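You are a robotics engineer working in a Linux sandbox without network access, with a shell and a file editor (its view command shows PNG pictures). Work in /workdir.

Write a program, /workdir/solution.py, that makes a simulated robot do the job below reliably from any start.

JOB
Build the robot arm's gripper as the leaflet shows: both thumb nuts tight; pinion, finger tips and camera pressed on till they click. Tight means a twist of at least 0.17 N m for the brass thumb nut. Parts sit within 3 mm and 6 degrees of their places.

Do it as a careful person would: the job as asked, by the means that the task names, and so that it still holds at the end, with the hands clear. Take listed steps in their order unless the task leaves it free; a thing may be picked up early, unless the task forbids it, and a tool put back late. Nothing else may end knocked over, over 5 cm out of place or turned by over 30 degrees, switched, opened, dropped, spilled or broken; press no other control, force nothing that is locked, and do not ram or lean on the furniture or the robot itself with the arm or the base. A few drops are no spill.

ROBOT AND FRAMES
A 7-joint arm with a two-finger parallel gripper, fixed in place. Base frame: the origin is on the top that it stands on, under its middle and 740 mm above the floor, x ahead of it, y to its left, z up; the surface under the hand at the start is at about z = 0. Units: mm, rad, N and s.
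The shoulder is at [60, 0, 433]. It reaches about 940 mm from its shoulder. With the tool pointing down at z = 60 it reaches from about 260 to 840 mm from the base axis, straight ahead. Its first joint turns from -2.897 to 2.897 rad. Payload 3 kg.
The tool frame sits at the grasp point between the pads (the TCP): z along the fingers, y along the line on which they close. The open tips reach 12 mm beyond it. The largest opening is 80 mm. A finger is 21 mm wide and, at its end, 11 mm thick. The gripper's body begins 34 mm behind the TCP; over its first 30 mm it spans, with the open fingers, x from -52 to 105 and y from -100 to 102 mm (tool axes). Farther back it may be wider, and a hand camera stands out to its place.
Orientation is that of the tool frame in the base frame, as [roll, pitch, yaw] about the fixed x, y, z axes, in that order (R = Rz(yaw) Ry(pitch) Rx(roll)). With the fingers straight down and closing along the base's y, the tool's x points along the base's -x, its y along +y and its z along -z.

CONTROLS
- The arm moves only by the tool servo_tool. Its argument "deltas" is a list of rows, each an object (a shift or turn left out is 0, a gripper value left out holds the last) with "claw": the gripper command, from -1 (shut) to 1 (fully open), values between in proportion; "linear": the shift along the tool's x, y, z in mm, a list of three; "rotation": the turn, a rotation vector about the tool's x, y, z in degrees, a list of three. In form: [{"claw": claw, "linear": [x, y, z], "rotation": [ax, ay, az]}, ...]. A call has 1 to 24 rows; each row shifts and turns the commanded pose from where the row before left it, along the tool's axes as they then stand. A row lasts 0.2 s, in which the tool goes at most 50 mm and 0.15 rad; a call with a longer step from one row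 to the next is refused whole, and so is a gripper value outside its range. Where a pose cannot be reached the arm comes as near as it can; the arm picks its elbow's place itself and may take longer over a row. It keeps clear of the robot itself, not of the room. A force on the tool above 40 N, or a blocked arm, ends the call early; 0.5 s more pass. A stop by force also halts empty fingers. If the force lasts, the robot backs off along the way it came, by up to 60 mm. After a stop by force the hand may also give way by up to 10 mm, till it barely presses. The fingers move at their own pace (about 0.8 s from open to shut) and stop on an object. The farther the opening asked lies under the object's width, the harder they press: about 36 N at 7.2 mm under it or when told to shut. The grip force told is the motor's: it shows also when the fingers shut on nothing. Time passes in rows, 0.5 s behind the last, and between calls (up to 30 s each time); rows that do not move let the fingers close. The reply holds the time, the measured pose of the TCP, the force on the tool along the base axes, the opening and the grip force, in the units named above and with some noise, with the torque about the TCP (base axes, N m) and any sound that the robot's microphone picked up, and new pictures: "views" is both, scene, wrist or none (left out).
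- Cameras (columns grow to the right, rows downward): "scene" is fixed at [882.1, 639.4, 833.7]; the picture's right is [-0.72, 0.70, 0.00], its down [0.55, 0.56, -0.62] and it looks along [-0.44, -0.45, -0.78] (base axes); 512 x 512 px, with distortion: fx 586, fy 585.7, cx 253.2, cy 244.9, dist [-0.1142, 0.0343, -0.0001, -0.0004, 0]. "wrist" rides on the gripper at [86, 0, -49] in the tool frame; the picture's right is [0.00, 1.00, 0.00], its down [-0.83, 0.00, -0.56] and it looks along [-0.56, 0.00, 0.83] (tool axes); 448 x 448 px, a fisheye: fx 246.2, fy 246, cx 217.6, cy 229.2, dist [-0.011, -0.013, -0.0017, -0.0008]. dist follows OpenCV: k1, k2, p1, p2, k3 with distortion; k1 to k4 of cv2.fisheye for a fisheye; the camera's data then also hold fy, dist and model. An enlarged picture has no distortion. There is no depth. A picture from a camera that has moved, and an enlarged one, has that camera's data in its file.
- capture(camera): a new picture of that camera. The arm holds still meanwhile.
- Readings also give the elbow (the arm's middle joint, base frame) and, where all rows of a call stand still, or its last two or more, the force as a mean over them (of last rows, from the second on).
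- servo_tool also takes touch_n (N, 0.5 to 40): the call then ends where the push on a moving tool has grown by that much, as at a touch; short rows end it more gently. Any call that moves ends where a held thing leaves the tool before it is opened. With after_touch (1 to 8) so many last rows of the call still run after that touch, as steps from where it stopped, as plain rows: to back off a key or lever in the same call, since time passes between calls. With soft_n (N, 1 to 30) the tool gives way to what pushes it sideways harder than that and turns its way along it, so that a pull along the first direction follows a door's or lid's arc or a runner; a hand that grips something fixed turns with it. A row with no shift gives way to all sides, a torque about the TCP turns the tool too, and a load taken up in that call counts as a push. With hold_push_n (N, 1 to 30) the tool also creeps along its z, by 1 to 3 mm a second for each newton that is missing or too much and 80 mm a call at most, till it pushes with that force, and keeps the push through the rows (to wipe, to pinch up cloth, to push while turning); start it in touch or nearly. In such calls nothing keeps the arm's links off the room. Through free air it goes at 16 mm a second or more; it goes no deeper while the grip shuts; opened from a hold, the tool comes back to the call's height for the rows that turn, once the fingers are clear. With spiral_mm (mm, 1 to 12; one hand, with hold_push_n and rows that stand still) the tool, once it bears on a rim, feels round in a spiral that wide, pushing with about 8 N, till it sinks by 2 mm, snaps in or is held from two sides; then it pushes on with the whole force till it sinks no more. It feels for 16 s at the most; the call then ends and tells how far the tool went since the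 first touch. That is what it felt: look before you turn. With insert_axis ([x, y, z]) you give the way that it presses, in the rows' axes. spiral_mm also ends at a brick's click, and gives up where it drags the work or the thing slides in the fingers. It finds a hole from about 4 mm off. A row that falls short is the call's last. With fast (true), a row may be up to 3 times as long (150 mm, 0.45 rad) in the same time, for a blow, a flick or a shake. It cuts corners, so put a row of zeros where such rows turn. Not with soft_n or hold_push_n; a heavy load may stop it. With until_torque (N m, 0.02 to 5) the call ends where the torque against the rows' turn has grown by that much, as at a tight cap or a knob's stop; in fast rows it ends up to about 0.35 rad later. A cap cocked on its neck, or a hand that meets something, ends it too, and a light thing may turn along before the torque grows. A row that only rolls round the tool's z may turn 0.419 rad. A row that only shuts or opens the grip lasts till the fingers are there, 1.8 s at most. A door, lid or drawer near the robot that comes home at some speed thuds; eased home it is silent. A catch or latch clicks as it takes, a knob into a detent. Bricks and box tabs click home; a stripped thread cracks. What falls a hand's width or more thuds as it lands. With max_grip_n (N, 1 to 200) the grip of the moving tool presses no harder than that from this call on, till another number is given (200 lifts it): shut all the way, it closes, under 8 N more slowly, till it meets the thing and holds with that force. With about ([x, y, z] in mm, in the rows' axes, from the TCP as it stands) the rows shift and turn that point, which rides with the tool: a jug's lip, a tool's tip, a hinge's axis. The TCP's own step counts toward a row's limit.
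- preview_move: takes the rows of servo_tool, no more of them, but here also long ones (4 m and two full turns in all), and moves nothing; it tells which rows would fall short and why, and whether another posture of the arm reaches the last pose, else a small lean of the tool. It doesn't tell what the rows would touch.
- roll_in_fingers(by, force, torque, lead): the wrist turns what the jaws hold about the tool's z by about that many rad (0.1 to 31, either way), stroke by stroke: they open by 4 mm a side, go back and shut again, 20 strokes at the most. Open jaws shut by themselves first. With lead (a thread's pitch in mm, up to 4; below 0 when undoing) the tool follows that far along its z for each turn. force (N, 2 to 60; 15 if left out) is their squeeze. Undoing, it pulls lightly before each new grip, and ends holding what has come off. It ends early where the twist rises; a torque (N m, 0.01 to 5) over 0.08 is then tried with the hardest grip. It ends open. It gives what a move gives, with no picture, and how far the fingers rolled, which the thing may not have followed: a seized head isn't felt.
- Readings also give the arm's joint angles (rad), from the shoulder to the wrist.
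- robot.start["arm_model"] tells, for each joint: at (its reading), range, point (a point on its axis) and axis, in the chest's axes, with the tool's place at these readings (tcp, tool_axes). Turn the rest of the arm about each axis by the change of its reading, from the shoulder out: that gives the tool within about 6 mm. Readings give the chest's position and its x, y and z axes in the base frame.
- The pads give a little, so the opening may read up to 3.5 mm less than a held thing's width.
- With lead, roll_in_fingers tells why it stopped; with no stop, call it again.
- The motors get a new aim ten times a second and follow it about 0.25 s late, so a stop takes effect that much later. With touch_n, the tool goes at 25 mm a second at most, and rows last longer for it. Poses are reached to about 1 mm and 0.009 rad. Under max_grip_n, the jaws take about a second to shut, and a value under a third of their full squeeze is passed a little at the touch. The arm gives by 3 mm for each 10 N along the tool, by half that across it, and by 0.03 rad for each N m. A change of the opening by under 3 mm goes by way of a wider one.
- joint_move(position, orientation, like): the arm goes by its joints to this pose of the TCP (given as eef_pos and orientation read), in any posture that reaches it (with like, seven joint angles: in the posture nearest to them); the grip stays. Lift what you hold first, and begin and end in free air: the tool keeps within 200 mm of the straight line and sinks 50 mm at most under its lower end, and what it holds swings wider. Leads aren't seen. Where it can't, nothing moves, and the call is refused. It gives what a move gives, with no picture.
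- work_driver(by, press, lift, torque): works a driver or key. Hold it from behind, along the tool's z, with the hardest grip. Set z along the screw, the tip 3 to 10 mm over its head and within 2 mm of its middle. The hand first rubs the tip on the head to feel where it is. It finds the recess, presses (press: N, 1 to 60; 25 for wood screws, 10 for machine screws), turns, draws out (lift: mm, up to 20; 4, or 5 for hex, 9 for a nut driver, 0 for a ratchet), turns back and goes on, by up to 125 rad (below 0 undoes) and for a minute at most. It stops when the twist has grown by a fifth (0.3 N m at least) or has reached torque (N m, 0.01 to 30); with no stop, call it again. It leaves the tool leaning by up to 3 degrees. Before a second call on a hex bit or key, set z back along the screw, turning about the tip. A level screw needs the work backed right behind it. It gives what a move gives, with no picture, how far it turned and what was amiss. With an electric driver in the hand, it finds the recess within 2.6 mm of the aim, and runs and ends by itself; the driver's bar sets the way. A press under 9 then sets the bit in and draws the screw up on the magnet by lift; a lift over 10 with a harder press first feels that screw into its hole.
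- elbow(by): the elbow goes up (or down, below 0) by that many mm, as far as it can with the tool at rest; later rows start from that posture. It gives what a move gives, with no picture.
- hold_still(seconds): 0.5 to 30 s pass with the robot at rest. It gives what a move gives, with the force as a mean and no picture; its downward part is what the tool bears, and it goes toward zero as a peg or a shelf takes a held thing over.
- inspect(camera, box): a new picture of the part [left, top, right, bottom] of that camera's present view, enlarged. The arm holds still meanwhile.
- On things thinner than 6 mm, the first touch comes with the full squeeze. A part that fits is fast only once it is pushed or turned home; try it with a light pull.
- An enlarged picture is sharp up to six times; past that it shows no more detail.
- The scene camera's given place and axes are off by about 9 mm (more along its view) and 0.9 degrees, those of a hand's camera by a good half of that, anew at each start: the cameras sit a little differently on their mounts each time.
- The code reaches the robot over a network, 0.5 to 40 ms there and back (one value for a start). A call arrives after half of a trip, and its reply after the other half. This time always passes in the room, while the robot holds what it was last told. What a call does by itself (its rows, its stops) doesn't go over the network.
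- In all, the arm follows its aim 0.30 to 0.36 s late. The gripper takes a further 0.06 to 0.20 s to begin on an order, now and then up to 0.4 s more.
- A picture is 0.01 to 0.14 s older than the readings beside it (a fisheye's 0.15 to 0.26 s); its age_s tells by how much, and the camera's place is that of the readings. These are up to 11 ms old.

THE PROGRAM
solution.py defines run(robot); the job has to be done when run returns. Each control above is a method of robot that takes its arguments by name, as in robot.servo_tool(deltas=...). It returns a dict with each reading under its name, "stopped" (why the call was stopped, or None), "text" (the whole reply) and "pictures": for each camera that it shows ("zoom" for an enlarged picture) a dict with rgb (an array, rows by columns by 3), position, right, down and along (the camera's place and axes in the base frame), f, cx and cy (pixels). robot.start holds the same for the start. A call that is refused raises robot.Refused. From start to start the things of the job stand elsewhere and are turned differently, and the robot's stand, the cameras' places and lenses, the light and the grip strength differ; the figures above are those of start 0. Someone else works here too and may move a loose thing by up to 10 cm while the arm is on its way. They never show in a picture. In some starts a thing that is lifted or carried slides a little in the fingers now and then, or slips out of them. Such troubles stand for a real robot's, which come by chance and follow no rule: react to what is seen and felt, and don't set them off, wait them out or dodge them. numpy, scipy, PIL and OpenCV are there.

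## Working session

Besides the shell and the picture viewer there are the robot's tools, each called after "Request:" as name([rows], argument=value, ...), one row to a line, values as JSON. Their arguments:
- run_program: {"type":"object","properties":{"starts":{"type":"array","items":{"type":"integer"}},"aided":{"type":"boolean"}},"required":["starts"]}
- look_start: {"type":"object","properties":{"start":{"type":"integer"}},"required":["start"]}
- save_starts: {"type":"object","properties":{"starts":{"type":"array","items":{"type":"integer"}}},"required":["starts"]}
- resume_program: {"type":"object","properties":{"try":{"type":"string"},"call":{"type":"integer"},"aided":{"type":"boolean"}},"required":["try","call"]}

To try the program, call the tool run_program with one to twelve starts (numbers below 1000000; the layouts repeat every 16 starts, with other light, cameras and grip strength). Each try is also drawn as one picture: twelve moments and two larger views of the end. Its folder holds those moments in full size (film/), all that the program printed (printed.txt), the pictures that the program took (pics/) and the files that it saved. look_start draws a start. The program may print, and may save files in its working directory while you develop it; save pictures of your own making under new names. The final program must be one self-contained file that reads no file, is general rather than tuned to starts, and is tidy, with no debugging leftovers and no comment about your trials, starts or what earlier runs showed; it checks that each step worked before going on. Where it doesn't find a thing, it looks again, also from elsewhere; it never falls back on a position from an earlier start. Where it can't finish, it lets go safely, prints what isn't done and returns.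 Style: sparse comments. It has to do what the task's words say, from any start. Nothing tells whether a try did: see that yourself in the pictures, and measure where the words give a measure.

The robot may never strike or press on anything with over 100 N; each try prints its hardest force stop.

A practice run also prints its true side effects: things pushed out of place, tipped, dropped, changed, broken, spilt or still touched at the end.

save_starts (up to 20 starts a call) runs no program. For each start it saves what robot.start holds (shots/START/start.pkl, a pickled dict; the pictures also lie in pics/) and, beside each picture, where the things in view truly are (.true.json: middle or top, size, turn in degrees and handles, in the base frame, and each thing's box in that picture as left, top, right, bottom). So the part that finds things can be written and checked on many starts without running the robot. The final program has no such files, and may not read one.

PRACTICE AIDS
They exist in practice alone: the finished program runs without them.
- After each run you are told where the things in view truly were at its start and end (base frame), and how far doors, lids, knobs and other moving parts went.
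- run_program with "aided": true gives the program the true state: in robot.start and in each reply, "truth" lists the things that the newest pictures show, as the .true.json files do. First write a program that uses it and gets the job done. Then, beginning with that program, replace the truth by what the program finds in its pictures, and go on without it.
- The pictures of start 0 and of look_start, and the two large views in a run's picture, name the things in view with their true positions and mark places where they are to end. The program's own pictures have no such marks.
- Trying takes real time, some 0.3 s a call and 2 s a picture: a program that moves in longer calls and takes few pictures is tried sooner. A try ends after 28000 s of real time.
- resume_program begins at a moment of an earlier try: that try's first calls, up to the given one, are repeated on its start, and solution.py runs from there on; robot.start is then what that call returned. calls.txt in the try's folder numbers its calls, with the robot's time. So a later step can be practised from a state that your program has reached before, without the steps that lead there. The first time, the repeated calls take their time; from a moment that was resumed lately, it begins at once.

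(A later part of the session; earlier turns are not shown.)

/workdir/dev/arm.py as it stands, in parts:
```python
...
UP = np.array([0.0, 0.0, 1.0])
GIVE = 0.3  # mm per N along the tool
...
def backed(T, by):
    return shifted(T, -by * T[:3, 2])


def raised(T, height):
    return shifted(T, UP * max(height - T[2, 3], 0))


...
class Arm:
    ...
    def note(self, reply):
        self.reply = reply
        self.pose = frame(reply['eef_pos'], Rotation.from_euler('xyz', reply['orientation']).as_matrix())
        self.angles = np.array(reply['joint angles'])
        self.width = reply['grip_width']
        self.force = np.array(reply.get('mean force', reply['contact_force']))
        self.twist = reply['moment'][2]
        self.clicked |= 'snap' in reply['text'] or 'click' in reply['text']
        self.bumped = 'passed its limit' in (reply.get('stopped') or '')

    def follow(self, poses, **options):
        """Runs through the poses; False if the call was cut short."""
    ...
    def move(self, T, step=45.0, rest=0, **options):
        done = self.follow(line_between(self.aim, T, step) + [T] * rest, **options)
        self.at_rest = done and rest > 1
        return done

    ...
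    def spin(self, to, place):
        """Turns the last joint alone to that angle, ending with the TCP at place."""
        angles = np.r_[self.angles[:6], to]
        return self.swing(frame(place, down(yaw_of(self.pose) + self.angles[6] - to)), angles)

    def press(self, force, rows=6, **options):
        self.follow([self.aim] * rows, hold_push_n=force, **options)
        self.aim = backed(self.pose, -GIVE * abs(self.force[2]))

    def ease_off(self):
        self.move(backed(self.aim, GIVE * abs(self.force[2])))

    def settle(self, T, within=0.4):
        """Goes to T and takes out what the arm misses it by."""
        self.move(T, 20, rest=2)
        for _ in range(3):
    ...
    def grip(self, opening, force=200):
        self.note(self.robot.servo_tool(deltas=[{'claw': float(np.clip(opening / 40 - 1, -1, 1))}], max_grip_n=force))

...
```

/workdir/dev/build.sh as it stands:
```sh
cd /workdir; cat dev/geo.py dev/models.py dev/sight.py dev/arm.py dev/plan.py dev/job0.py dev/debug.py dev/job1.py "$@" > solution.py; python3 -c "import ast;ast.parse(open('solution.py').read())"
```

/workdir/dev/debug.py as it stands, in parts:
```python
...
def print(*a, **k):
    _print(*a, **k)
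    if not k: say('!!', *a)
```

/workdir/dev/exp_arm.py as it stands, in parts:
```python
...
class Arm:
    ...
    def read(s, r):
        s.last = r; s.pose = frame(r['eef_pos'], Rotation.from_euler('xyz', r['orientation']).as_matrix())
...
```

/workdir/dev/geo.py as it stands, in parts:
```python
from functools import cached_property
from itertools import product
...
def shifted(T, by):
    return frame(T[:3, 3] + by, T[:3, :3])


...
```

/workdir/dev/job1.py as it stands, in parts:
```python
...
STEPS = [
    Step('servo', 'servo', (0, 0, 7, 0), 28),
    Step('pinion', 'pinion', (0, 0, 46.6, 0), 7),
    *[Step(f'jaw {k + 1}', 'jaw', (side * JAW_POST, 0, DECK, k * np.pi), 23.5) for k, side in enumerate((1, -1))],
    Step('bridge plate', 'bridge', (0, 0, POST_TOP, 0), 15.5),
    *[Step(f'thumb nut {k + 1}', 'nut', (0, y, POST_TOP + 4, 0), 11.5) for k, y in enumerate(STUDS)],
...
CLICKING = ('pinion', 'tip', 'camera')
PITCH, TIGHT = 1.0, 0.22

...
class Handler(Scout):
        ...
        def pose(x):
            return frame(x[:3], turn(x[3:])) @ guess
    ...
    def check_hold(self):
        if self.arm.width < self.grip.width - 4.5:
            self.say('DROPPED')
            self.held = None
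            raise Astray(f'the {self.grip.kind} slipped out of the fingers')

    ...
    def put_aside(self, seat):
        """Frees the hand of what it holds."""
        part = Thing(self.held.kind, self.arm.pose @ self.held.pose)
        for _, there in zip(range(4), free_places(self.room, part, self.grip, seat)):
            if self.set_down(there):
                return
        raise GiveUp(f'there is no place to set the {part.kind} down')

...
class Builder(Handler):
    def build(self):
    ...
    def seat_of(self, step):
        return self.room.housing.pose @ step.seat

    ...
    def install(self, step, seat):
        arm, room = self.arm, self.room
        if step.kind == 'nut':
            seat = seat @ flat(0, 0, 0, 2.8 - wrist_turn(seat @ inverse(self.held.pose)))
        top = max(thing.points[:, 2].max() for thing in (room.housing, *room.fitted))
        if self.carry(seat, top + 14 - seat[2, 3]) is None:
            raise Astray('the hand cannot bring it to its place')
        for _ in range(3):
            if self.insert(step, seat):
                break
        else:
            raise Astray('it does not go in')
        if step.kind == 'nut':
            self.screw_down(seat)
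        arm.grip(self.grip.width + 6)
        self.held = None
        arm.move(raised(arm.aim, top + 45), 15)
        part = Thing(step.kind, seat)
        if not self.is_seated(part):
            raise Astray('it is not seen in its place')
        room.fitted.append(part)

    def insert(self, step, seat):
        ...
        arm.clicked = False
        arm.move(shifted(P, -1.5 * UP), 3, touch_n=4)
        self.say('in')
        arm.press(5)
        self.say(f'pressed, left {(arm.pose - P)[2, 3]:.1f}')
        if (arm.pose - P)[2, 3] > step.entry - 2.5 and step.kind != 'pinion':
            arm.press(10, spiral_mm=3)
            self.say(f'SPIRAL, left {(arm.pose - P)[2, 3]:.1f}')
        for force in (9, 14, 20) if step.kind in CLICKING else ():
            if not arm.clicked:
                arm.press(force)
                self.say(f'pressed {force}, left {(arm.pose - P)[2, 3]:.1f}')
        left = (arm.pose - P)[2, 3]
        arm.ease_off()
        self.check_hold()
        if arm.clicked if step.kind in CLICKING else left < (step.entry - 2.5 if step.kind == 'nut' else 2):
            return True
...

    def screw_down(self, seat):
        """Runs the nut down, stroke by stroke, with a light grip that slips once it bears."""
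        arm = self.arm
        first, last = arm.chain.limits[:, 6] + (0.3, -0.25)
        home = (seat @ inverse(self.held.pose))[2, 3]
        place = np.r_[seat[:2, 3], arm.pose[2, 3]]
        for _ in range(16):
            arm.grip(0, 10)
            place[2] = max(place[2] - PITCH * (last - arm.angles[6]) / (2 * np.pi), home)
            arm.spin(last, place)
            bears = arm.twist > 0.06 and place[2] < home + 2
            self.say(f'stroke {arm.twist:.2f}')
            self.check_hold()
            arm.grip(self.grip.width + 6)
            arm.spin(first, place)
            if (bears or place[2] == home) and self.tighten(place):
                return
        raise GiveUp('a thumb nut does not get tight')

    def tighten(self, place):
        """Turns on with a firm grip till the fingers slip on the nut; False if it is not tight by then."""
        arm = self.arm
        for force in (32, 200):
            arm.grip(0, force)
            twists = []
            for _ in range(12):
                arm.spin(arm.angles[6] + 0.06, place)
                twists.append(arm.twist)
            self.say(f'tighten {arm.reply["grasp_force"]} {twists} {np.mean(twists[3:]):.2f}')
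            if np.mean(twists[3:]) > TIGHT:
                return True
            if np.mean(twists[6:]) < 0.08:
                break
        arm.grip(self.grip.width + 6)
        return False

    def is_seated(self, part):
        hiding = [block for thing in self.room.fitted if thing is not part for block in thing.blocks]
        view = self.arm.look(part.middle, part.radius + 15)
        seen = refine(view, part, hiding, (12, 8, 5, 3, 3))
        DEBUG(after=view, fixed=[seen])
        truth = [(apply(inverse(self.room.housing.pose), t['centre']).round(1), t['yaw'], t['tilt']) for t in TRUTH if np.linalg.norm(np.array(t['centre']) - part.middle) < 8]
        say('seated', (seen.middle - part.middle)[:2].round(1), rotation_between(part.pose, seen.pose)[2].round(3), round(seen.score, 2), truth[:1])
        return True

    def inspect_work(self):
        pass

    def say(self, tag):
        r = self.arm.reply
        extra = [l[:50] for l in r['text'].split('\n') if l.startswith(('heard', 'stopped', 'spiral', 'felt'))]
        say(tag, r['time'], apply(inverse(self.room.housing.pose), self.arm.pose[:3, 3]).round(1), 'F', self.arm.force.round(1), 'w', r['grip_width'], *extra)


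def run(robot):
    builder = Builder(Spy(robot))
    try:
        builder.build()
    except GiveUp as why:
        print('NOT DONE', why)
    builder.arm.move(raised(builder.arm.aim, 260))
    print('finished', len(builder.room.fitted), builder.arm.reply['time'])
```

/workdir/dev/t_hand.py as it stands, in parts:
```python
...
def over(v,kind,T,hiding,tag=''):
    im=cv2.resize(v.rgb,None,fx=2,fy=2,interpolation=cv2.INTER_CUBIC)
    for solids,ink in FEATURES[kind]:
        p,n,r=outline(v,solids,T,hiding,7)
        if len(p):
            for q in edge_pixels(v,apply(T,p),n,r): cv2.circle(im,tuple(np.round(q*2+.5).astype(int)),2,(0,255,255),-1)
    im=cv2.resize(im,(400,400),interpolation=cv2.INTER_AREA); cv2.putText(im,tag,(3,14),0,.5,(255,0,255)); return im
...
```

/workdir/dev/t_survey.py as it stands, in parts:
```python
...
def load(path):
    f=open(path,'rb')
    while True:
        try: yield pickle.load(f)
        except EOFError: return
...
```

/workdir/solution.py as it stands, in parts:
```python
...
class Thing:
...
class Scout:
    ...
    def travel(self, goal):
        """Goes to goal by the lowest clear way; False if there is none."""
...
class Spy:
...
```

```bash
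cd /workdir; cat runs/032_start9/printed.txt | cut -c1-170; ls runs/029_start9; tail -22 runs/029_start9/spy.txt | cut -c1-420
```

```text
in:[-0.1 0 11.6]F[0 0 0.]
spiral:[ 1.6 -0.1 -0.4]F[-0 -0 5.]
0 4 0.3 1 top:[1.5 0.1 5.5]F[ 0 -0 0.] dn:[ 1.5 0.1 -0.1]F[-3 2 2.]
1 4 0.3 1 top:[ 1.7 -0.1 6 ]F[ 0 0 -0.] dn:[ 1.1 0.3 -0.3]F[-2 -1 4.]
2 4 0.3 1 top:[1.3 0 4.7]F[-0 0 -0.] dn:[ 1.4 0.1 -0.2]F[-2 -1 6.]
3 4 1 1 top:[1.5 0 4.7]F[ 0 0 -0.] dn:[ 1.5 0.2 -0.1]F[-1 -1 3.]['snap']
4 4 1 1 top:[1.4 0.1 4.8]F[ 0 -0 -0.] dn:[ 1.3 0.1 -0.4]F[-2 -1 3.]['snap']
5 4 1 1 top:[1.5 0.1 4.7]F[ 0 -0 -0.] dn:[ 1.6 0 -0.2]F[-3 -1 4.]['snap']
6 4 3 1 top:[1.2 0 4.7]F[ 0 -0 0.] dn:[ 1.4 0.2 -0.2]F[-3 -2 5.]['snap']
7 4 3 1 top:[1.2 0.2 4.8]F[ 0 0 -0.] dn:[ 1.4 -0.1 -0.2]F[-1 0 4.]['snap']
8 4 3 1 top:[1.2 0 4.2]F[ 0 0 -0.] dn:[ 1.4 0.2 -0.3]F[-7 -1 6.]['snap']
9 4 3 1 top:[1.5 0.4 4.1]F[-1 -1 -0.] dn:[ 1.4 0.2 -0.1]F[-3 -1 5.]['snap']
10 4 0.3 0 top:[1.5 0.2 4.7]F[ 0 -0 -0.] dn:[ 1.4 0 -0.2]F[-4 1 6.]
11 4 0.3 0 top:[1.6 0.4 3.9]F[ 0 -1 0.] dn:[1.6 0 0 ]F[-4 -3 6.]
12 4 0.3 0 top:[1.5 0.2 4.1]F[-1 -1 -0.] dn:[ 1.4 0.2 -0.3]F[-2 -1 6.]
13 4 3 0 top:[1.3 0.2 3.4]F[-0 -0 -0.] dn:[ 1.6 0 -0.2]F[-4 -2 6.]['snap']
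14 4 3 0 top:[1.6 0.4 3.2]F[-1 -1 -0.] dn:[ 1.3 0 -0.1]F[-6 -3 8.]['snap']
15 4 3 0 top:[1.6 0.2 3.6]F[-0 -0 -0.] dn:[ 1.6 0.2 -0.1]F[-4 -2 8.]['snap']
16 4 3 0 top:[1.7 0.1 3.3]F[-0 0 -0.] dn:[ 1.6 0.1 -0.1]F[-4 -2 8.]['snap']
17 2 0.3 0 top:[1.3 0.4 1.4]F[-0 -1 0.] dn:[1.4 0.1 0 ]F[-4 -2 11.]['snap']
18 2 0.3 0 top:[1.3 0.1 0 ]F[ 0 -0 -3.] dn:[1.4 0.1 0 ]F[-6 -0 11.]
19 2 0.3 0 top:[ 1.5 0.2 -0.2]F[-2 -1 2.]['snap'] dn:[ 1.5 0.2 -0.2]F[-5 -2 13.]
20 2 1 0 top:[ 1.4 0.2 -0.2]F[ 0 -0 -0.] dn:[ 1.4 0.2 -0.2]F[-3 -1 12.]
21 2 1 0 top:[ 1.5 0.2 -0.2]F[-0 0 0.] dn:[ 1.5 0.2 -0.2]F[-5 -2 13.]
22 2 1 0 top:[ 1.5 0.2 -0.2]F[-0 0 0.] dn:[ 1.5 0.2 -0.2]F[-3 -3 12.]
23 9 3 0 top:[1.3 0.2 6.1]F[ 0 -0 -0.] dn:[ 1.5 0 -0.1]F[-6 -2 13.]['snap']
24 9 3 0 top:[1.6 0.4 5.6]F[ 0 0 -0.] dn:[ 1.6 0.1 -0.1]F[-6 -3 13.]['snap']
25 9 3 0 top:[1.7 0.3 5.5]F[-0 -0 -0.] dn:[ 1.5 0 -0.3]F[-3 -2 14.]
calls.txt
film
film.png
log.pkl
pics
printed.txt
say.txt
solution.py
spy.txt
473 servo_tool {} rows=3 | time: 896.6 | eef_pos: [550.3, 188.2, 78.5] | orientation: [-3.14, -0.005, -1.553] | contact_force: [-0.6, 0.6, 0.0] | mean force: [-0.09, 0.05, -0.2] | moment: [0.0, -0.02, -0.03] | grip_width: 17.0 | grasp_force: 30.6 | joint angles: [0.38, 0.651, -0.012, 2.227, 0.01, 0.265, -1.227] | joints allow a turn about the tool's z of: [4.014, -3.142]
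474 servo_tool {} rows=3 | time: 897.9 | eef_pos: [550.4, 187.5, 77.6] | orientation: [-3.14, 0.003, -1.546] | contact_force: [-0.7, 0.2, -0.3] | mean force: [-0.05, 0.17, -0.25] | moment: [-0.01, 0.0, -0.05] | grip_width: 17.0 | grasp_force: 30.7 | joint angles: [0.367, 0.653, 0.0, 2.227, 0.012, 0.258, -1.241] | joints allow a turn about the tool's z of: [4.014, -3.142]
475 servo_tool {'touch_n': 4} rows=6 | time: 899.3 | eef_pos: [550.9, 187.4, 72.9] | orientation: [-3.14, 0.003, -1.546] | contact_force: [1.5, 0.5, 0.6] | moment: [-0.03, 0.03, 0.0] | grip_width: 17.0 | grasp_force: 30.8 | joint angles: [0.365, 0.665, 0.0, 2.222, 0.01, 0.251, -1.239] | joints allow a turn about the tool's z of: [4.014, -3.142] | stopped in row 4: the force on the tool changed by as much as was asked
476 servo_tool {'hold_push_n': 5} rows=6 | time: 901.2 | eef_pos: [550.2, 188.7, 68.1] | orientation: [-3.14, 0.007, -1.546] | contact_force: [-0.6, 4.1, 1.1] | mean force: [-0.44, 2.4, 1.27] | moment: [0.16, 0.0, -0.01] | grip_width: 17.0 | grasp_force: 30.9 | joint angles: [0.361, 0.679, 0.005, 2.217, 0.01, 0.243, -1.241] | joints allow a turn about the tool's z of: [4.014, -3.142]
477 servo_tool {'hold_push_n': 9} rows=6 | time: 903.1 | eef_pos: [550.4, 188.7, 61.2] | orientation: [3.141, 0.005, -1.546] | contact_force: [-3.3, 2.6, 7.1] | mean force: [-1.14, 3.61, 3.39] | moment: [-0.02, 0.08, -0.04] | grip_width: 17.0 | grasp_force: 31.2 | joint angles: [0.363, 0.7, 0.003, 2.206, 0.009, 0.236, -1.237] | joints allow a turn about the tool's z of: [4.014, -3.142]
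478 servo_tool {'hold_push_n': 14} rows=6 | time: 905.0 | eef_pos: [550.5, 188.8, 61.1] | orientation: [3.141, 0.003, -1.544] | contact_force: [-5.6, 1.2, 14.8] | mean force: [-5.31, 2.06, 13.12] | moment: [-0.05, 0.14, -0.01] | grip_width: 17.0 | grasp_force: 30.9 | joint angles: [0.365, 0.7, 0.002, 2.204, 0.007, 0.237, -1.236] | joints allow a turn about the tool's z of: [4.014, -3.142]
479 servo_tool {'hold_push_n': 20} rows=6 | time: 906.9 | eef_pos: [550.6, 188.8, 61.1] | orientation: [3.141, 0.003, -1.544] | contact_force: [-8.9, 2.4, 21.3] | mean force: [-7.82, 1.2, 19.54] | moment: [-0.1, 0.19, -0.02] | grip_width: 17.0 | grasp_force: 31.2 | joint angles: [0.367, 0.7, 0.002, 2.203, 0.007, 0.237, -1.236] | joints allow a turn about the tool's z of: [4.014, -3.142]
480 servo_tool {} rows=1 | time: 907.8 | eef_pos: [550.3, 188.8, 61.2] | orientation: [-3.14, 0.003, -1.546] | contact_force: [-1.3, 2.1, 4.9] | moment: [-0.01, 0.01, -0.02] | grip_width: 17.0 | grasp_force: 30.5 | joint angles: [0.365, 0.7, 0.003, 2.206, 0.005, 0.234, -1.234] | joints allow a turn about the tool's z of: [4.014, -3.142]
481 servo_tool {'touch_n': 15} rows=5 | time: 909.5 | eef_pos: [549.8, 188.2, 79.4] | orientation: [-3.14, 0.003, -1.546] | contact_force: [-0.3, -0.1, -0.4] | moment: [0.01, -0.01, 0.0] | grip_width: 17.0 | grasp_force: 31.4 | joint angles: [0.363, 0.648, 0.003, 2.231, 0.002, 0.26, -1.232] | joints allow a turn about the tool's z of: [4.014, -3.142]
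482 servo_tool {'touch_n': 8} rows=3 | time: 910.8 | eef_pos: [549.8, 186.9, 79.5] | orientation: [-3.14, 0.003, -1.546] | contact_force: [-0.1, 0.6, -0.4] | mean force: [-0.11, -0.01, -0.03] | moment: [-0.01, 0.01, 0.0] | grip_width: 17.0 | grasp_force: 31.1 | joint angles: [0.36, 0.648, 0.003, 2.232, 0.002, 0.26, -1.234] | joints allow a turn about the tool's z of: [4.014, -3.142]
483 inspect {'camera': 'wrist', 'box': [160, 253, 292, 385]} rows=0 | 2.69 times; it has an f, cx and cy of its own
484 servo_tool {} rows=3 | time: 912.3 | eef_pos: [549.8, 187.3, 75.0] | orientation: [-3.135, -0.004, -1.546] | contact_force: [0.6, -0.5, -0.6] | mean force: [0.28, -0.11, -0.11] | moment: [-0.01, 0.02, 0.02] | grip_width: 17.0 | grasp_force: 30.5 | joint angles: [0.374, 0.66, -0.007, 2.227, -0.005, 0.25, -1.223] | joints allow a turn about the tool's z of: [4.014, -3.142]
485 servo_tool {} rows=3 | time: 913.6 | eef_pos: [550.0, 187.4, 77.1] | orientation: [-3.14, 0.004, -1.546] | contact_force: [0.5, 0.0, -1.0] | mean force: [0.01, 0.07, 0.0] | moment: [0.01, 0.02, 0.01] | grip_width: 17.0 | grasp_force: 31.5 | joint angles: [0.36, 0.654, 0.005, 2.227, 0.0, 0.258, -1.232] | joints allow a turn about the tool's z of: [4.014, -3.142]
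486 servo_tool {'touch_n': 4} rows=7 | time: 914.9 | eef_pos: [550.3, 187.5, 73.2] | orientation: [-3.14, 0.004, -1.546] | contact_force: [0.3, -0.8, 1.1] | moment: [0.0, 0.01, -0.02] | grip_width: 17.0 | grasp_force: 30.9 | joint angles: [0.358, 0.665, 0.005, 2.222, -0.002, 0.251, -1.23] | joints allow a turn about the tool's z of: [4.014, -3.142] | stopped in row 4: the force on the tool changed by as much as was a
487 servo_tool {'hold_push_n': 5} rows=6 | time: 916.8 | eef_pos: [550.6, 187.5, 73.1] | orientation: [-3.14, 0.004, -1.546] | contact_force: [-0.3, -0.4, 4.7] | mean force: [-0.71, -0.13, 4.16] | moment: [0.02, 0.03, 0.01] | grip_width: 17.0 | grasp_force: 30.9 | joint angles: [0.358, 0.667, 0.005, 2.222, -0.002, 0.251, -1.232] | joints allow a turn about the tool's z of: [4.014, -3.142]
488 servo_tool {'hold_push_n': 10, 'spiral_mm': 3} rows=6 | time: 920.9 | eef_pos: [550.0, 189.2, 61.3] | orientation: [3.14, -0.005, -1.548] | contact_force: [-0.5, 0.4, 0.5] | mean force: [-0.83, 0.09, 6.38] | moment: [0.03, 0.0, 0.0] | grip_width: 17.0 | grasp_force: 30.7 | joint angles: [0.372, 0.698, -0.003, 2.203, -0.01, 0.243, -1.213] | joints allow a turn about the tool's z of: [4.014, -3.142] | the tool went
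489 servo_tool {} rows=1 | time: 921.8 | eef_pos: [550.0, 189.2, 61.3] | orientation: [3.14, -0.005, -1.548] | contact_force: [0.8, -0.1, -3.2] | moment: [0.05, -0.02, -0.02] | grip_width: 17.0 | grasp_force: 31.0 | joint angles: [0.372, 0.698, -0.002, 2.203, -0.01, 0.243, -1.213] | joints allow a turn about the tool's z of: [4.014, -3.142]
490 servo_tool {'max_grip_n': 200} rows=1 | time: 922.9 | eef_pos: [549.9, 189.2, 63.3] | orientation: [3.14, -0.005, -1.548] | contact_force: [0.5, -0.3, -0.7] | mean force: [0.73, 0.17, -0.78] | moment: [-0.01, 0.01, -0.01] | grip_width: 24.1 | grasp_force: 0.0 | joint angles: [0.372, 0.693, -0.002, 2.206, -0.01, 0.246, -1.213] | joints allow a turn about the tool's z of: [4.014, -3.142]
491 servo_tool {} rows=6 | time: 924.8 | eef_pos: [549.4, 189.0, 147.3] | orientation: [3.14, -0.005, -1.548] | contact_force: [-0.6, 0.7, -0.1] | moment: [-0.01, 0.01, -0.01] | grip_width: 24.1 | grasp_force: 0.0 | joint angles: [0.36, 0.464, 0.007, 2.288, -0.019, 0.393, -1.208] | joints allow a turn about the tool's z of: [4.014, -3.142]
492 hold_still {'seconds': 0.5} rows=0 | time: 925.8 | eef_pos: [549.6, 189.1, 147.4] | orientation: [3.14, -0.005, -1.548] | contact_force: [1.3, 0.8, 0.7] | mean force: [0.02, 0.09, 0.08] | moment: [-0.01, -0.02, 0.0] | grip_width: 24.1 | grasp_force: 0.0 | joint angles: [0.36, 0.464, 0.007, 2.288, -0.019, 0.393, -1.208]
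493 inspect {'camera': 'wrist', 'box': [173, 165, 270, 263]} rows=0 | 4.41 times; it has an f, cx and cy of its own
494 servo_tool {} rows=3 | time: 927.3 | eef_pos: [550.4, 187.5, 259.8] | orientation: [3.14, -0.005, -1.55] | contact_force: [-0.8, 0.2, 0.0] | moment: [0.01, 0.0, 0.02] | grip_width: 24.1 | grasp_force: 0.0 | joint angles: [0.34, 0.197, 0.026, 2.306, -0.016, 0.641, -1.215] | joints allow a turn about the tool's z of: [4.014, -2.443]
```

View /workdir/start0/pics/000_scene.png

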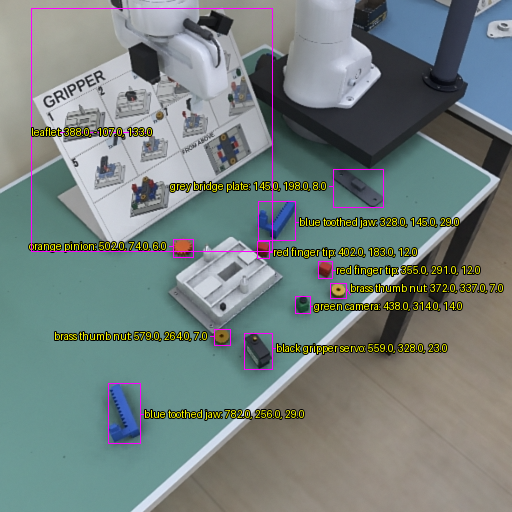

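```bash
cd /workdir; grep -ho "heard: [^|]*" runs/0[23]*/spy.txt | sort | uniq -c; grep -ho "stopped in row [0-9]*: [^|]*" runs/0[23]*/spy.txt | sed 's/row [0-9]*//' | cut -c1-110 | sort | uniq -c; python3 -c "
import pickle
s=pickle.load(open('shots/0/start.pkl','rb')); print(list(s))"; cat dev/exp_tight.py; cat runs/031_start9/printed.txt | cut -c1-200 | head -30
```

```text
     29 heard: pop
     31 heard: snap
     11 heard: snap 
      6 stopped in : it sank and bears again, or is held from two sides; the commanded pose is now the measured one
     71 stopped in : the force on the tool changed by as much as was asked; the commanded pose now lies on the row's l
      6 stopped in : the torque grew by the amount asked; the commanded pose is now the measured one
['stopped', 'text', 'time', 'eef_pos', 'orientation', 'contact_force', 'moment', 'grip_width', 'grasp_force', 'joint angles', 'elbow', 'chest position', 'chest axes', 'pictures', 'arm_model']

def run(robot):
    class R:
        pass
    r=Spy(robot)
    arm=Arm.__new__(Arm); arm.robot=r; arm.clicked=False; arm.note(robot.start); arm.aim=arm.pose.copy(); arm.at_rest=True
    place=arm.pose[:3,3].copy()
    def nut():
        rep=r.capture(camera='wrist'); t=[t for t in TRUTH if 'nut' in t['name'] and np.linalg.norm(np.array(t['centre'])-place)<15]
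        return t[0] if t else None
    _print(nut(), arm.angles)
    for force in (10,15,20,25,30,25,20):
        arm.grip(0,force)
        ms=[]
        for k in range(6):
            arm.spin(arm.angles[6]+0.12,place); ms.append(arm.reply['moment'][2])
        hs=[r.hold_still(seconds=0.5)['moment'][2] for _ in range(6)]
        g=arm.reply['grasp_force']
        arm.grip(30); t=nut()
        _print(force,g,ms,hs,t and t['yaw'],t and t['centre'],arm.angles[6])
0 (0, 0) in:[ 0.5 0.1 11 ]F[ 2 -1 -0.] p5:[ 1.2 0.4 10 ]F[-0 -1 4.] p6:[1.4 0 4.3]F[ 3 -0 1.] p6:[ 1.2 0 -0.7]F[ 4 -0 2.] yaw yaw 0 tx tx ty ty 0 x x y y 0 rest:[ 1.3 0.3 -0.8]F[ 2 -1 3.] -0.8/2.9 -0.
1 (0, 0.8) in:[-0.7 0.8 11.2]F[1 0 1.] p5:[-0.3 1 11.1]F[-1 -0 4.] p6:[ 0.4 1.2 11.1]F[-1 -0 6.] p6:[ 0.7 0.6 10.3]F[0 0 5.] x x y y 0 yaw yaw 0 tx tx ty ty 0 rest:[ 1.2 -0.1 9.1]F[ 5 -0 -0.] 9.4/-1.1
2 (-0.8, 0) in:[-0.8 0.7 11.2]F[1 0 0.] p5:[-0.4 0.9 11.1]F[-1 -0 5.] p6:[-0.4 0.7 11.3]F[-0 0 5.] p6:[-0.2 0.5 11.3]F[-0 0 6.] yaw yaw 0 tx tx ty ty 0 x x y y 0 rest:[1.2 0.3 8.8]F[3 0 1.] 9.0/-0.7
3 (0, -0.8) in:[-0.4 -1 11.1]F[-0 -1 1.] p5:[-0.1 -0.9 11 ]F[-1 -0 5.] p6:[ 0.9 -0.6 9.9]F[-0 -0 5.] p6:[ 1.3 -0.2 5.1]F[3 1 1.] x x y y 0 yaw yaw 0 tx tx ty ty 0 rest:[ 1.2 -0.5 4.6]F[6 2 1.] 4.5/0.1
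4 (1.5, 0) in:[ 1.3 -0.2 0.3]F[2 1 0.] p5:[ 1.3 -0.1 -0.4]F[3 1 4.] yaw yaw 0 tx tx ty ty 0 x x y y 0 rest:[ 1.3 -0.3 -0.7]F[4 2 3.] -0.6/0.3 -0.7/1.1 -0.6/0.7 -0.3/-1.3 0.7/0.3 1.1/-1.1 1.2/-1.1 1.4/
5 (0.8, 0.8) in:[ 1.7 -0.3 0 ]F[1 1 3.] p5:[ 1.7 -0.4 -0.5]F[1 1 4.] x x y y 0 yaw yaw 0 tx tx ty ty 0 rest:[ 1.4 -0.4 -0.5]F[2 2 3.] -0.4/0.1 -0.4/0.3 -0.4/-0.0 -0.4/0.2 0.8/-0.8 0.9/-0.2 1.2/-1.3 2.
6 (0.8, -0.8) in:[ 1.2 -0.5 3.4]F[ 2 3 -2.] p5:[ 1.2 -0.3 -0.4]F[2 3 2.] p6:[ 1.2 -0.3 -0.4]F[1 3 6.] yaw yaw 0 tx tx ty ty 0 x x y y 0 rest:[ 1.3 -0.5 -0.2]F[ 3 4 -1.] -0.1/-0.4 0.6/0.3 0.7/0.8 0.9/-
7 (0.6, 0) in:[ 0.9 -0.6 1.6]F[ 2 2 -1.] p5:[ 1.2 -0.1 -0.1]F[3 1 4.]['snap'] rest:[ 1.2 0 -0.1]F[3 0 1.] -0.1/1.6 -0.1/0.9 -0.1/-1.3 1.0/0.1H 1.1/-0.7 1.2/-0.1 1.5/-1.0
8 (0.6, 0) in:[ 1.4 0 -0.1]F[ 1 0 -3.]['snap'] rest:[ 1.4 0 -0.1]F[ 1 0 -3.] -0.1/-3.5 2.3/-0.7H
9 (0.6, 0) in:[-0 -0.1 11.1]F[ 0 -0 -1.] p5:[0.7 0.1 7 ]F[ 3 -0 2.] p6:[ 0.6 -0.2 1.3]F[ 4 -0 1.] p6:[ 1.1 0.1 -0.1]F[ 3 -1 5.] x x y y 0 yaw yaw 0 tx tx ty ty 0 rest:[ 0.9 0 -0.4]F[ 2 -1 4.] -0.3/0.9
10 (-0.5, 0.5) in:[-0.7 0.3 11.6]F[1 0 1.] p5:[-0.4 0.3 11.5]F[-1 0 4.] p6:[-0  0.7 11.5]F[-1 -1 6.] p6:[0.9 0.3 6.6]F[ 3 -2 2.] yaw yaw 0 tx tx ty ty 0 x x y y 0 rest:[0.6 0.1 4.8]F[ 5 -2 1.] 4.6/0.4
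11 (1.5, -0.8) in:[1.2 0.1 1 ]F[ 1 -1 0.] p5:[1.2 0 0 ]F[ 3 -0 4.]['snap'] rest:[1.2 0 0 ]F[ 3 -0 4.] 0.0/4.1 0.0/1.6 0.0/-0.7 0.0/-0.9 0.0/-3.3 0.0/-3.4 1.9/-0.8H
```

```bash
cd /workdir; cp -r dev tmp/dev_ctx4; python3 - <<'EOF'
import re
p='dev/arm.py'; s=open(p).read()
s=s.replace("""        self.clicked |= 'snap' in reply['text'] or 'click' in reply['text']
""","""        for sound in re.findall(r'\\b(snap|click|pop)\\b', ' '.join(re.findall(r'heard:.*', reply['text']))):
            self.clicked = sound != 'pop'
""")
s=s.replace("""    def ease_off(self):
        self.move(backed(self.aim, GIVE * abs(self.force[2])))
""","""    def ease_off(self):
        \"\"\"Takes the push off what the hand bears on, without pulling at it.\"\"\"
        self.follow([self.aim] * 2)
        self.move(shifted(self.aim, GIVE * (self.force[2] - 1) * UP))
        self.aim[2, 3] = self.pose[2, 3]
""")
open(p,'w').write(s)
p='dev/geo.py'; s=open(p).read()
s=s.replace("from functools import cached_property","import re\nfrom functools import cached_property")
open(p,'w').write(s)
p='dev/job1.py'; s=open(p).read()
old=s[s.index("        for force in (9, 14, 20) if step.kind"):s.index("    def screw_down")]
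new='''        if step.kind != 'nut' and not arm.clicked and (arm.pose - P)[2, 3] > 1.5:
            arm.press(10, rows=12)
            self.say(f'pressed 10, left {(arm.pose - P)[2, 3]:.1f}')
        left = (arm.pose - P)[2, 3]
        arm.ease_off()
        self.say('eased')
        self.check_hold()
        if self.click_home(P) if step.kind in CLICKING else left < (step.entry - 2.5 if step.kind == 'nut' else 2):
            return True
        arm.move(raised(arm.aim, over[2, 3] + 4), 5, touch_n=15)
        return False

    def click_home(self, P):
        """Pushes the held part home briskly, a few times if need be, till its catch is heard to take."""
        arm = self.arm
        for _ in range(5):
            if arm.clicked or (arm.pose - P)[2, 3] > 3:
                break
            arm.move(shifted(arm.aim, 4.5 * UP), 3, rest=2)
            arm.move(shifted(arm.aim, -7.5 * UP), 3, rest=2)
            self.say('brisk')
            arm.ease_off()
            self.say('eased')
        return arm.clicked

'''
s=s.replace(old,new)
old=s[s.index("            twists = []"):s.index("    def is_seated")]
new='''            twists = []
            for _ in range(12):
                arm.spin(arm.angles[6] + 0.06, place)
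                twists.append(arm.twist)
                if len(twists) > 2 and np.mean(twists[-3:]) > TIGHT:
                    self.say(f'tight {arm.reply["grasp_force"]} {twists}')
                    return True
            self.say(f'NOT tight {arm.reply["grasp_force"]} {twists}')
            if np.mean(twists[6:]) < 0.08:
                break
        arm.grip(self.grip.width + 6)
        return False

'''
s=s.replace(old,new).replace("PITCH, TIGHT = 1.0, 0.22","PITCH, TIGHT = 1.0, 0.25")
s=s.replace("""        arm.move(raised(arm.aim, top + 45), 15)
        part = Thing(step.kind, seat)
""","""        arm.move(raised(arm.aim, top + 45), 15)
        if step.kind in CLICKING and not arm.clicked:
            say('LOST CLICK')
        part = Thing(step.kind, seat)
""")
old=s[s.index("    def inspect_work"):s.index("    def say(self")]
new='''    def inspect_work(self):
        pass

    def withdraw(self):
        """Sets down what is still held and takes the hand clear of the work."""
        arm = self.arm
        if self.held:
            with suppress(GiveUp, Astray):
                self.put_aside(self.seat_of(STEPS[len(self.room.fitted)]))
        if self.held:
            arm.move(shifted(arm.aim, -arm.pose[2, 3] * UP), 5, touch_n=3)
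            arm.grip(self.grip.width + 12)
            self.held = None
            arm.move(backed(arm.aim, 40), 5, touch_n=10)
        with suppress(GiveUp):
            if not self.travel(raised(arm.aim, 220)):
                arm.move(backed(arm.aim, 40), 5, touch_n=10)

'''
s=s.replace(old,new)
s=s[:s.index("def run(robot)")]+'''def run(robot):
    builder = Builder(Spy(robot))
    try:
        builder.build()
    except (GiveUp, robot.Refused) as why:
        print(f'Stopped: {why}.')
    builder.withdraw()
    left = [step.name for step in STEPS[len(builder.room.fitted):]]
    print(f'Not fitted: {", ".join(left)}.' if left else 'The gripper is built.', builder.arm.reply['time'])
'''
open(p,'w').write(s)
p='dev/geo.py'; s=open(p).read()
s=s.replace("from functools import cached_property","from contextlib import suppress\nfrom functools import cached_property")
open(p,'w').write(s)
EOF
sh dev/build.sh; grep -n "def travel" -A8 solution.py | head -12
```

```text
1025:    def travel(self, goal):
1026-        """Goes to goal by the lowest clear way; False if there is none."""
1027-        arm, room_at = self.arm, self.gauge()
1028-        if room_at(goal) < 1:
1029-            return False
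1030-
1031-        def way_up(T, height):
1032-            least = min(10.0, room_at(T) - 1.5)
1033-            outward = 90 * turn((0, 0, bearing(T[:3, 3])))[:, 0]
```

Request:
run_program(starts=[16,20,21,26], aided=true)

```text
start 16: the program ran to its end; ended at 1067 s after 658 calls; force stops 0; side effects: none; picture: runs/033_start16/film.png
truly, at the start (base frame, mm): black gripper servo middle [559.0, 328.0, 23.0], turned 78.0 degrees; blue toothed jaw middle [782.0, 256.0, 29.0], turned 73.0 degrees; blue toothed jaw middle [328.0, 145.0, 29.0], turned 17.0 degrees; grey bridge plate middle [145.0, 198.0, 8.0], turned -3.0 degrees; orange pinion middle [502.0, 74.0, 6.0], turned -92.0 degrees; red finger tip middle [355.0, 291.0, 12.0], turned -165.0 degrees; red finger tip middle [402.0, 183.0, 12.0], turned 26.0 degrees; brass thumb nut middle [579.0, 264.0, 7.0], turned -120.0 degrees; brass thumb nut middle [372.0, 337.0, 7.0], turned 147.0 degrees; green camera middle [438.0, 314.0, 14.0], turned -22.0 degrees; leaflet middle [388.0, -107.0, 133.0], turned 180.0 degrees
truly, at the end (base frame, mm): black gripper servo middle [490.0, 190.0, 30.0], turned 180.0 degrees; blue toothed jaw middle [498.0, 178.0, 63.0], turned -180.0 degrees; blue toothed jaw middle [503.0, 201.0, 63.0], turned 0.0 degrees; grey bridge plate middle [500.0, 190.0, 67.0], turned 0.0 degrees; red finger tip middle [538.0, 190.0, 90.0], turned -180.0 degrees; red finger tip middle [462.0, 190.0, 90.0], turned 0.0 degrees; brass thumb nut middle [500.0, 144.0, 71.0], turned -52.0 degrees; brass thumb nut middle [500.0, 236.0, 71.0], turned -61.0 degrees; green camera middle [550.0, 238.0, 48.0], turned -92.0 degrees; leaflet middle [388.0, -107.0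, 133.0], turned 180.0 degrees
finger tip 2: the fingers did not close on the tip
finger tip 2: the fingers did not close on the tip
finger tip 2: the fingers did not close on the tip
camera: it has slid in the fingers
The gripper is built. 1067.0

start 20: the program ran to its end; ended at 13 s after 10 calls; force stops 0; side effects: none; picture: runs/033_start20/film.png
truly, at the start (base frame, mm): black gripper servo middle [561.0, 79.0, 23.0], turned 151.0 degrees; blue toothed jaw middle [683.0, 189.0, 29.0], turned -125.0 degrees; blue toothed jaw middle [818.0, 237.0, 29.0], turned 128.0 degrees; grey bridge plate middle [374.0, 180.0, 8.0], turned -155.0 degrees; orange pinion middle [651.0, 279.0, 6.0], turned 168.0 degrees; red finger tip middle [535.0, 259.0, 12.0], turned -105.0 degrees; red finger tip middle [382.0, 54.0, 12.0], turned 173.0 degrees; brass thumb nut middle [450.0, 330.0, 7.0], turned 128.0 degrees; brass thumb nut middle [217.0, 261.0, 7.0], turned -107.0 degrees; green camera middle [342.0, 287.0, 14.0], turned 76.0 degrees; leaflet middle [585.0, -87.0, 133.0], turned -178.0 degrees
truly, at the end (base frame, mm): black gripper servo middle [561.0, 79.0, 23.0], turned 151.0 degrees; blue toothed jaw middle [683.0, 189.0, 29.0], turned -125.0 degrees; blue toothed jaw middle [818.0, 237.0, 29.0], turned 128.0 degrees; grey bridge plate middle [374.0, 180.0, 8.0], turned -155.0 degrees; orange pinion middle [651.0, 279.0, 6.0], turned 168.0 degrees; red finger tip middle [535.0, 259.0, 12.0], turned -105.0 degrees; red finger tip middle [382.0, 54.0, 12.0], turned 173.0 degrees; brass thumb nut middle [450.0, 330.0, 7.0], turned 128.0 degrees; brass thumb nut middle [217.0, 261.0, 7.0], turned -107.0 degrees; green camera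 middle [342.0, 287.0, 14.0], turned 76.0 degrees; leaflet middle [585.0, -87.0, 133.0], turned -178.0 degrees
Stopped: the housing and the leaflet were not found.
Not fitted: servo, pinion, jaw 1, jaw 2, bridge plate, thumb nut 1, thumb nut 2, finger tip 1, finger tip 2, camera. 12.5

start 21: the program ran to its end; ended at 978 s after 647 calls; force stops 0; side effects: none; picture: runs/033_start21/film.png
truly, at the start (base frame, mm): black gripper servo middle [480.0, 297.0, 23.0], turned -89.0 degrees; blue toothed jaw middle [381.0, 258.0, 29.0], turned 139.0 degrees; blue toothed jaw middle [564.0, 278.0, 29.0], turned 14.0 degrees; grey bridge plate middle [144.0, 135.0, 8.0], turned -63.0 degrees; orange pinion middle [628.0, 133.0, 6.0], turned 75.0 degrees; red finger tip middle [237.0, 263.0, 12.0], turned 4.0 degrees; red finger tip middle [454.0, 212.0, 12.0], turned -34.0 degrees; brass thumb nut middle [329.0, 181.0, 7.0], turned 13.0 degrees; brass thumb nut middle [283.0, 241.0, 7.0], turned 122.0 degrees; green camera middle [288.0, -53.0, 14.0], turned 113.0 degrees
truly, at the end (base frame, mm): black gripper servo middle [440.0, 140.0, 30.0], turned 180.0 degrees; blue toothed jaw middle [453.0, 151.0, 63.0], turned 0.0 degrees; blue toothed jaw middle [448.0, 128.0, 63.0], turned -179.0 degrees; grey bridge plate middle [450.0, 140.0, 67.0], turned 0.0 degrees; red finger tip middle [237.0, 263.0, 12.0], turned 4.0 degrees; red finger tip middle [580.0, 223.0, 12.0], turned 86.0 degrees; brass thumb nut middle [329.0, 181.0, 7.0], turned 13.0 degrees; brass thumb nut middle [450.0, 186.0, 71.0], turned -87.0 degrees; green camera middle [288.0, -53.0, 14.0], turned 113.0 degrees
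servo: it does not go in
bridge plate: the bridge slipped out of the fingers
Stopped: a thumb nut does not get tight.
Not fitted: thumb nut 1, thumb nut 2, finger tip 1, finger tip 2, camera. 978.1

start 26: the program ran to its end; ended at 1054 s after 593 calls; force stops 0; side effects: none; picture: runs/033_start26/film.png
truly, at the start (base frame, mm): black gripper servo middle [656.0, 285.0, 23.0], turned -122.0 degrees; blue toothed jaw middle [405.0, 114.0, 29.0], turned 103.0 degrees; blue toothed jaw middle [733.0, 24.0, 29.0], turned -4.0 degrees; grey bridge plate middle [183.0, 137.0, 8.0], turned -37.0 degrees; orange pinion middle [679.0, 143.0, 6.0], turned 177.0 degrees; red finger tip middle [176.0, 234.0, 12.0], turned 119.0 degrees; red finger tip middle [441.0, 226.0, 12.0], turned -59.0 degrees; brass thumb nut middle [381.0, 284.0, 7.0], turned 41.0 degrees; brass thumb nut middle [352.0, 226.0, 7.0], turned -136.0 degrees; green camera middle [447.0, -17.0, 14.0], turned -62.0 degrees; leaflet middle [424.0, -156.0, 133.0], turned 177.0 degrees
truly, at the end (base frame, mm): black gripper servo middle [490.0, 140.0, 30.0], turned -179.0 degrees; blue toothed jaw middle [503.0, 151.0, 63.0], turned 0.0 degrees; blue toothed jaw middle [499.0, 129.0, 63.0], turned 179.0 degrees; grey bridge plate middle [499.0, 140.0, 67.0], turned 0.0 degrees; red finger tip middle [538.0, 140.0, 90.0], turned -1.0 degrees; red finger tip middle [463.0, 141.0, 90.0], turned 0.0 degrees; brass thumb nut middle [500.0, 186.0, 71.0], turned -160.0 degrees; brass thumb nut middle [500.0, 94.0, 71.0], turned -155.0 degrees; green camera middle [550.0, 188.0, 48.0], turned 91.0 degrees; leaflet middle [424.0, -156.0, 133.0], turned 177.0 degrees
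pinion: the pinion slipped out of the fingers
jaw 1: the jaw is not where it was seen
The gripper is built. 1054.3
```

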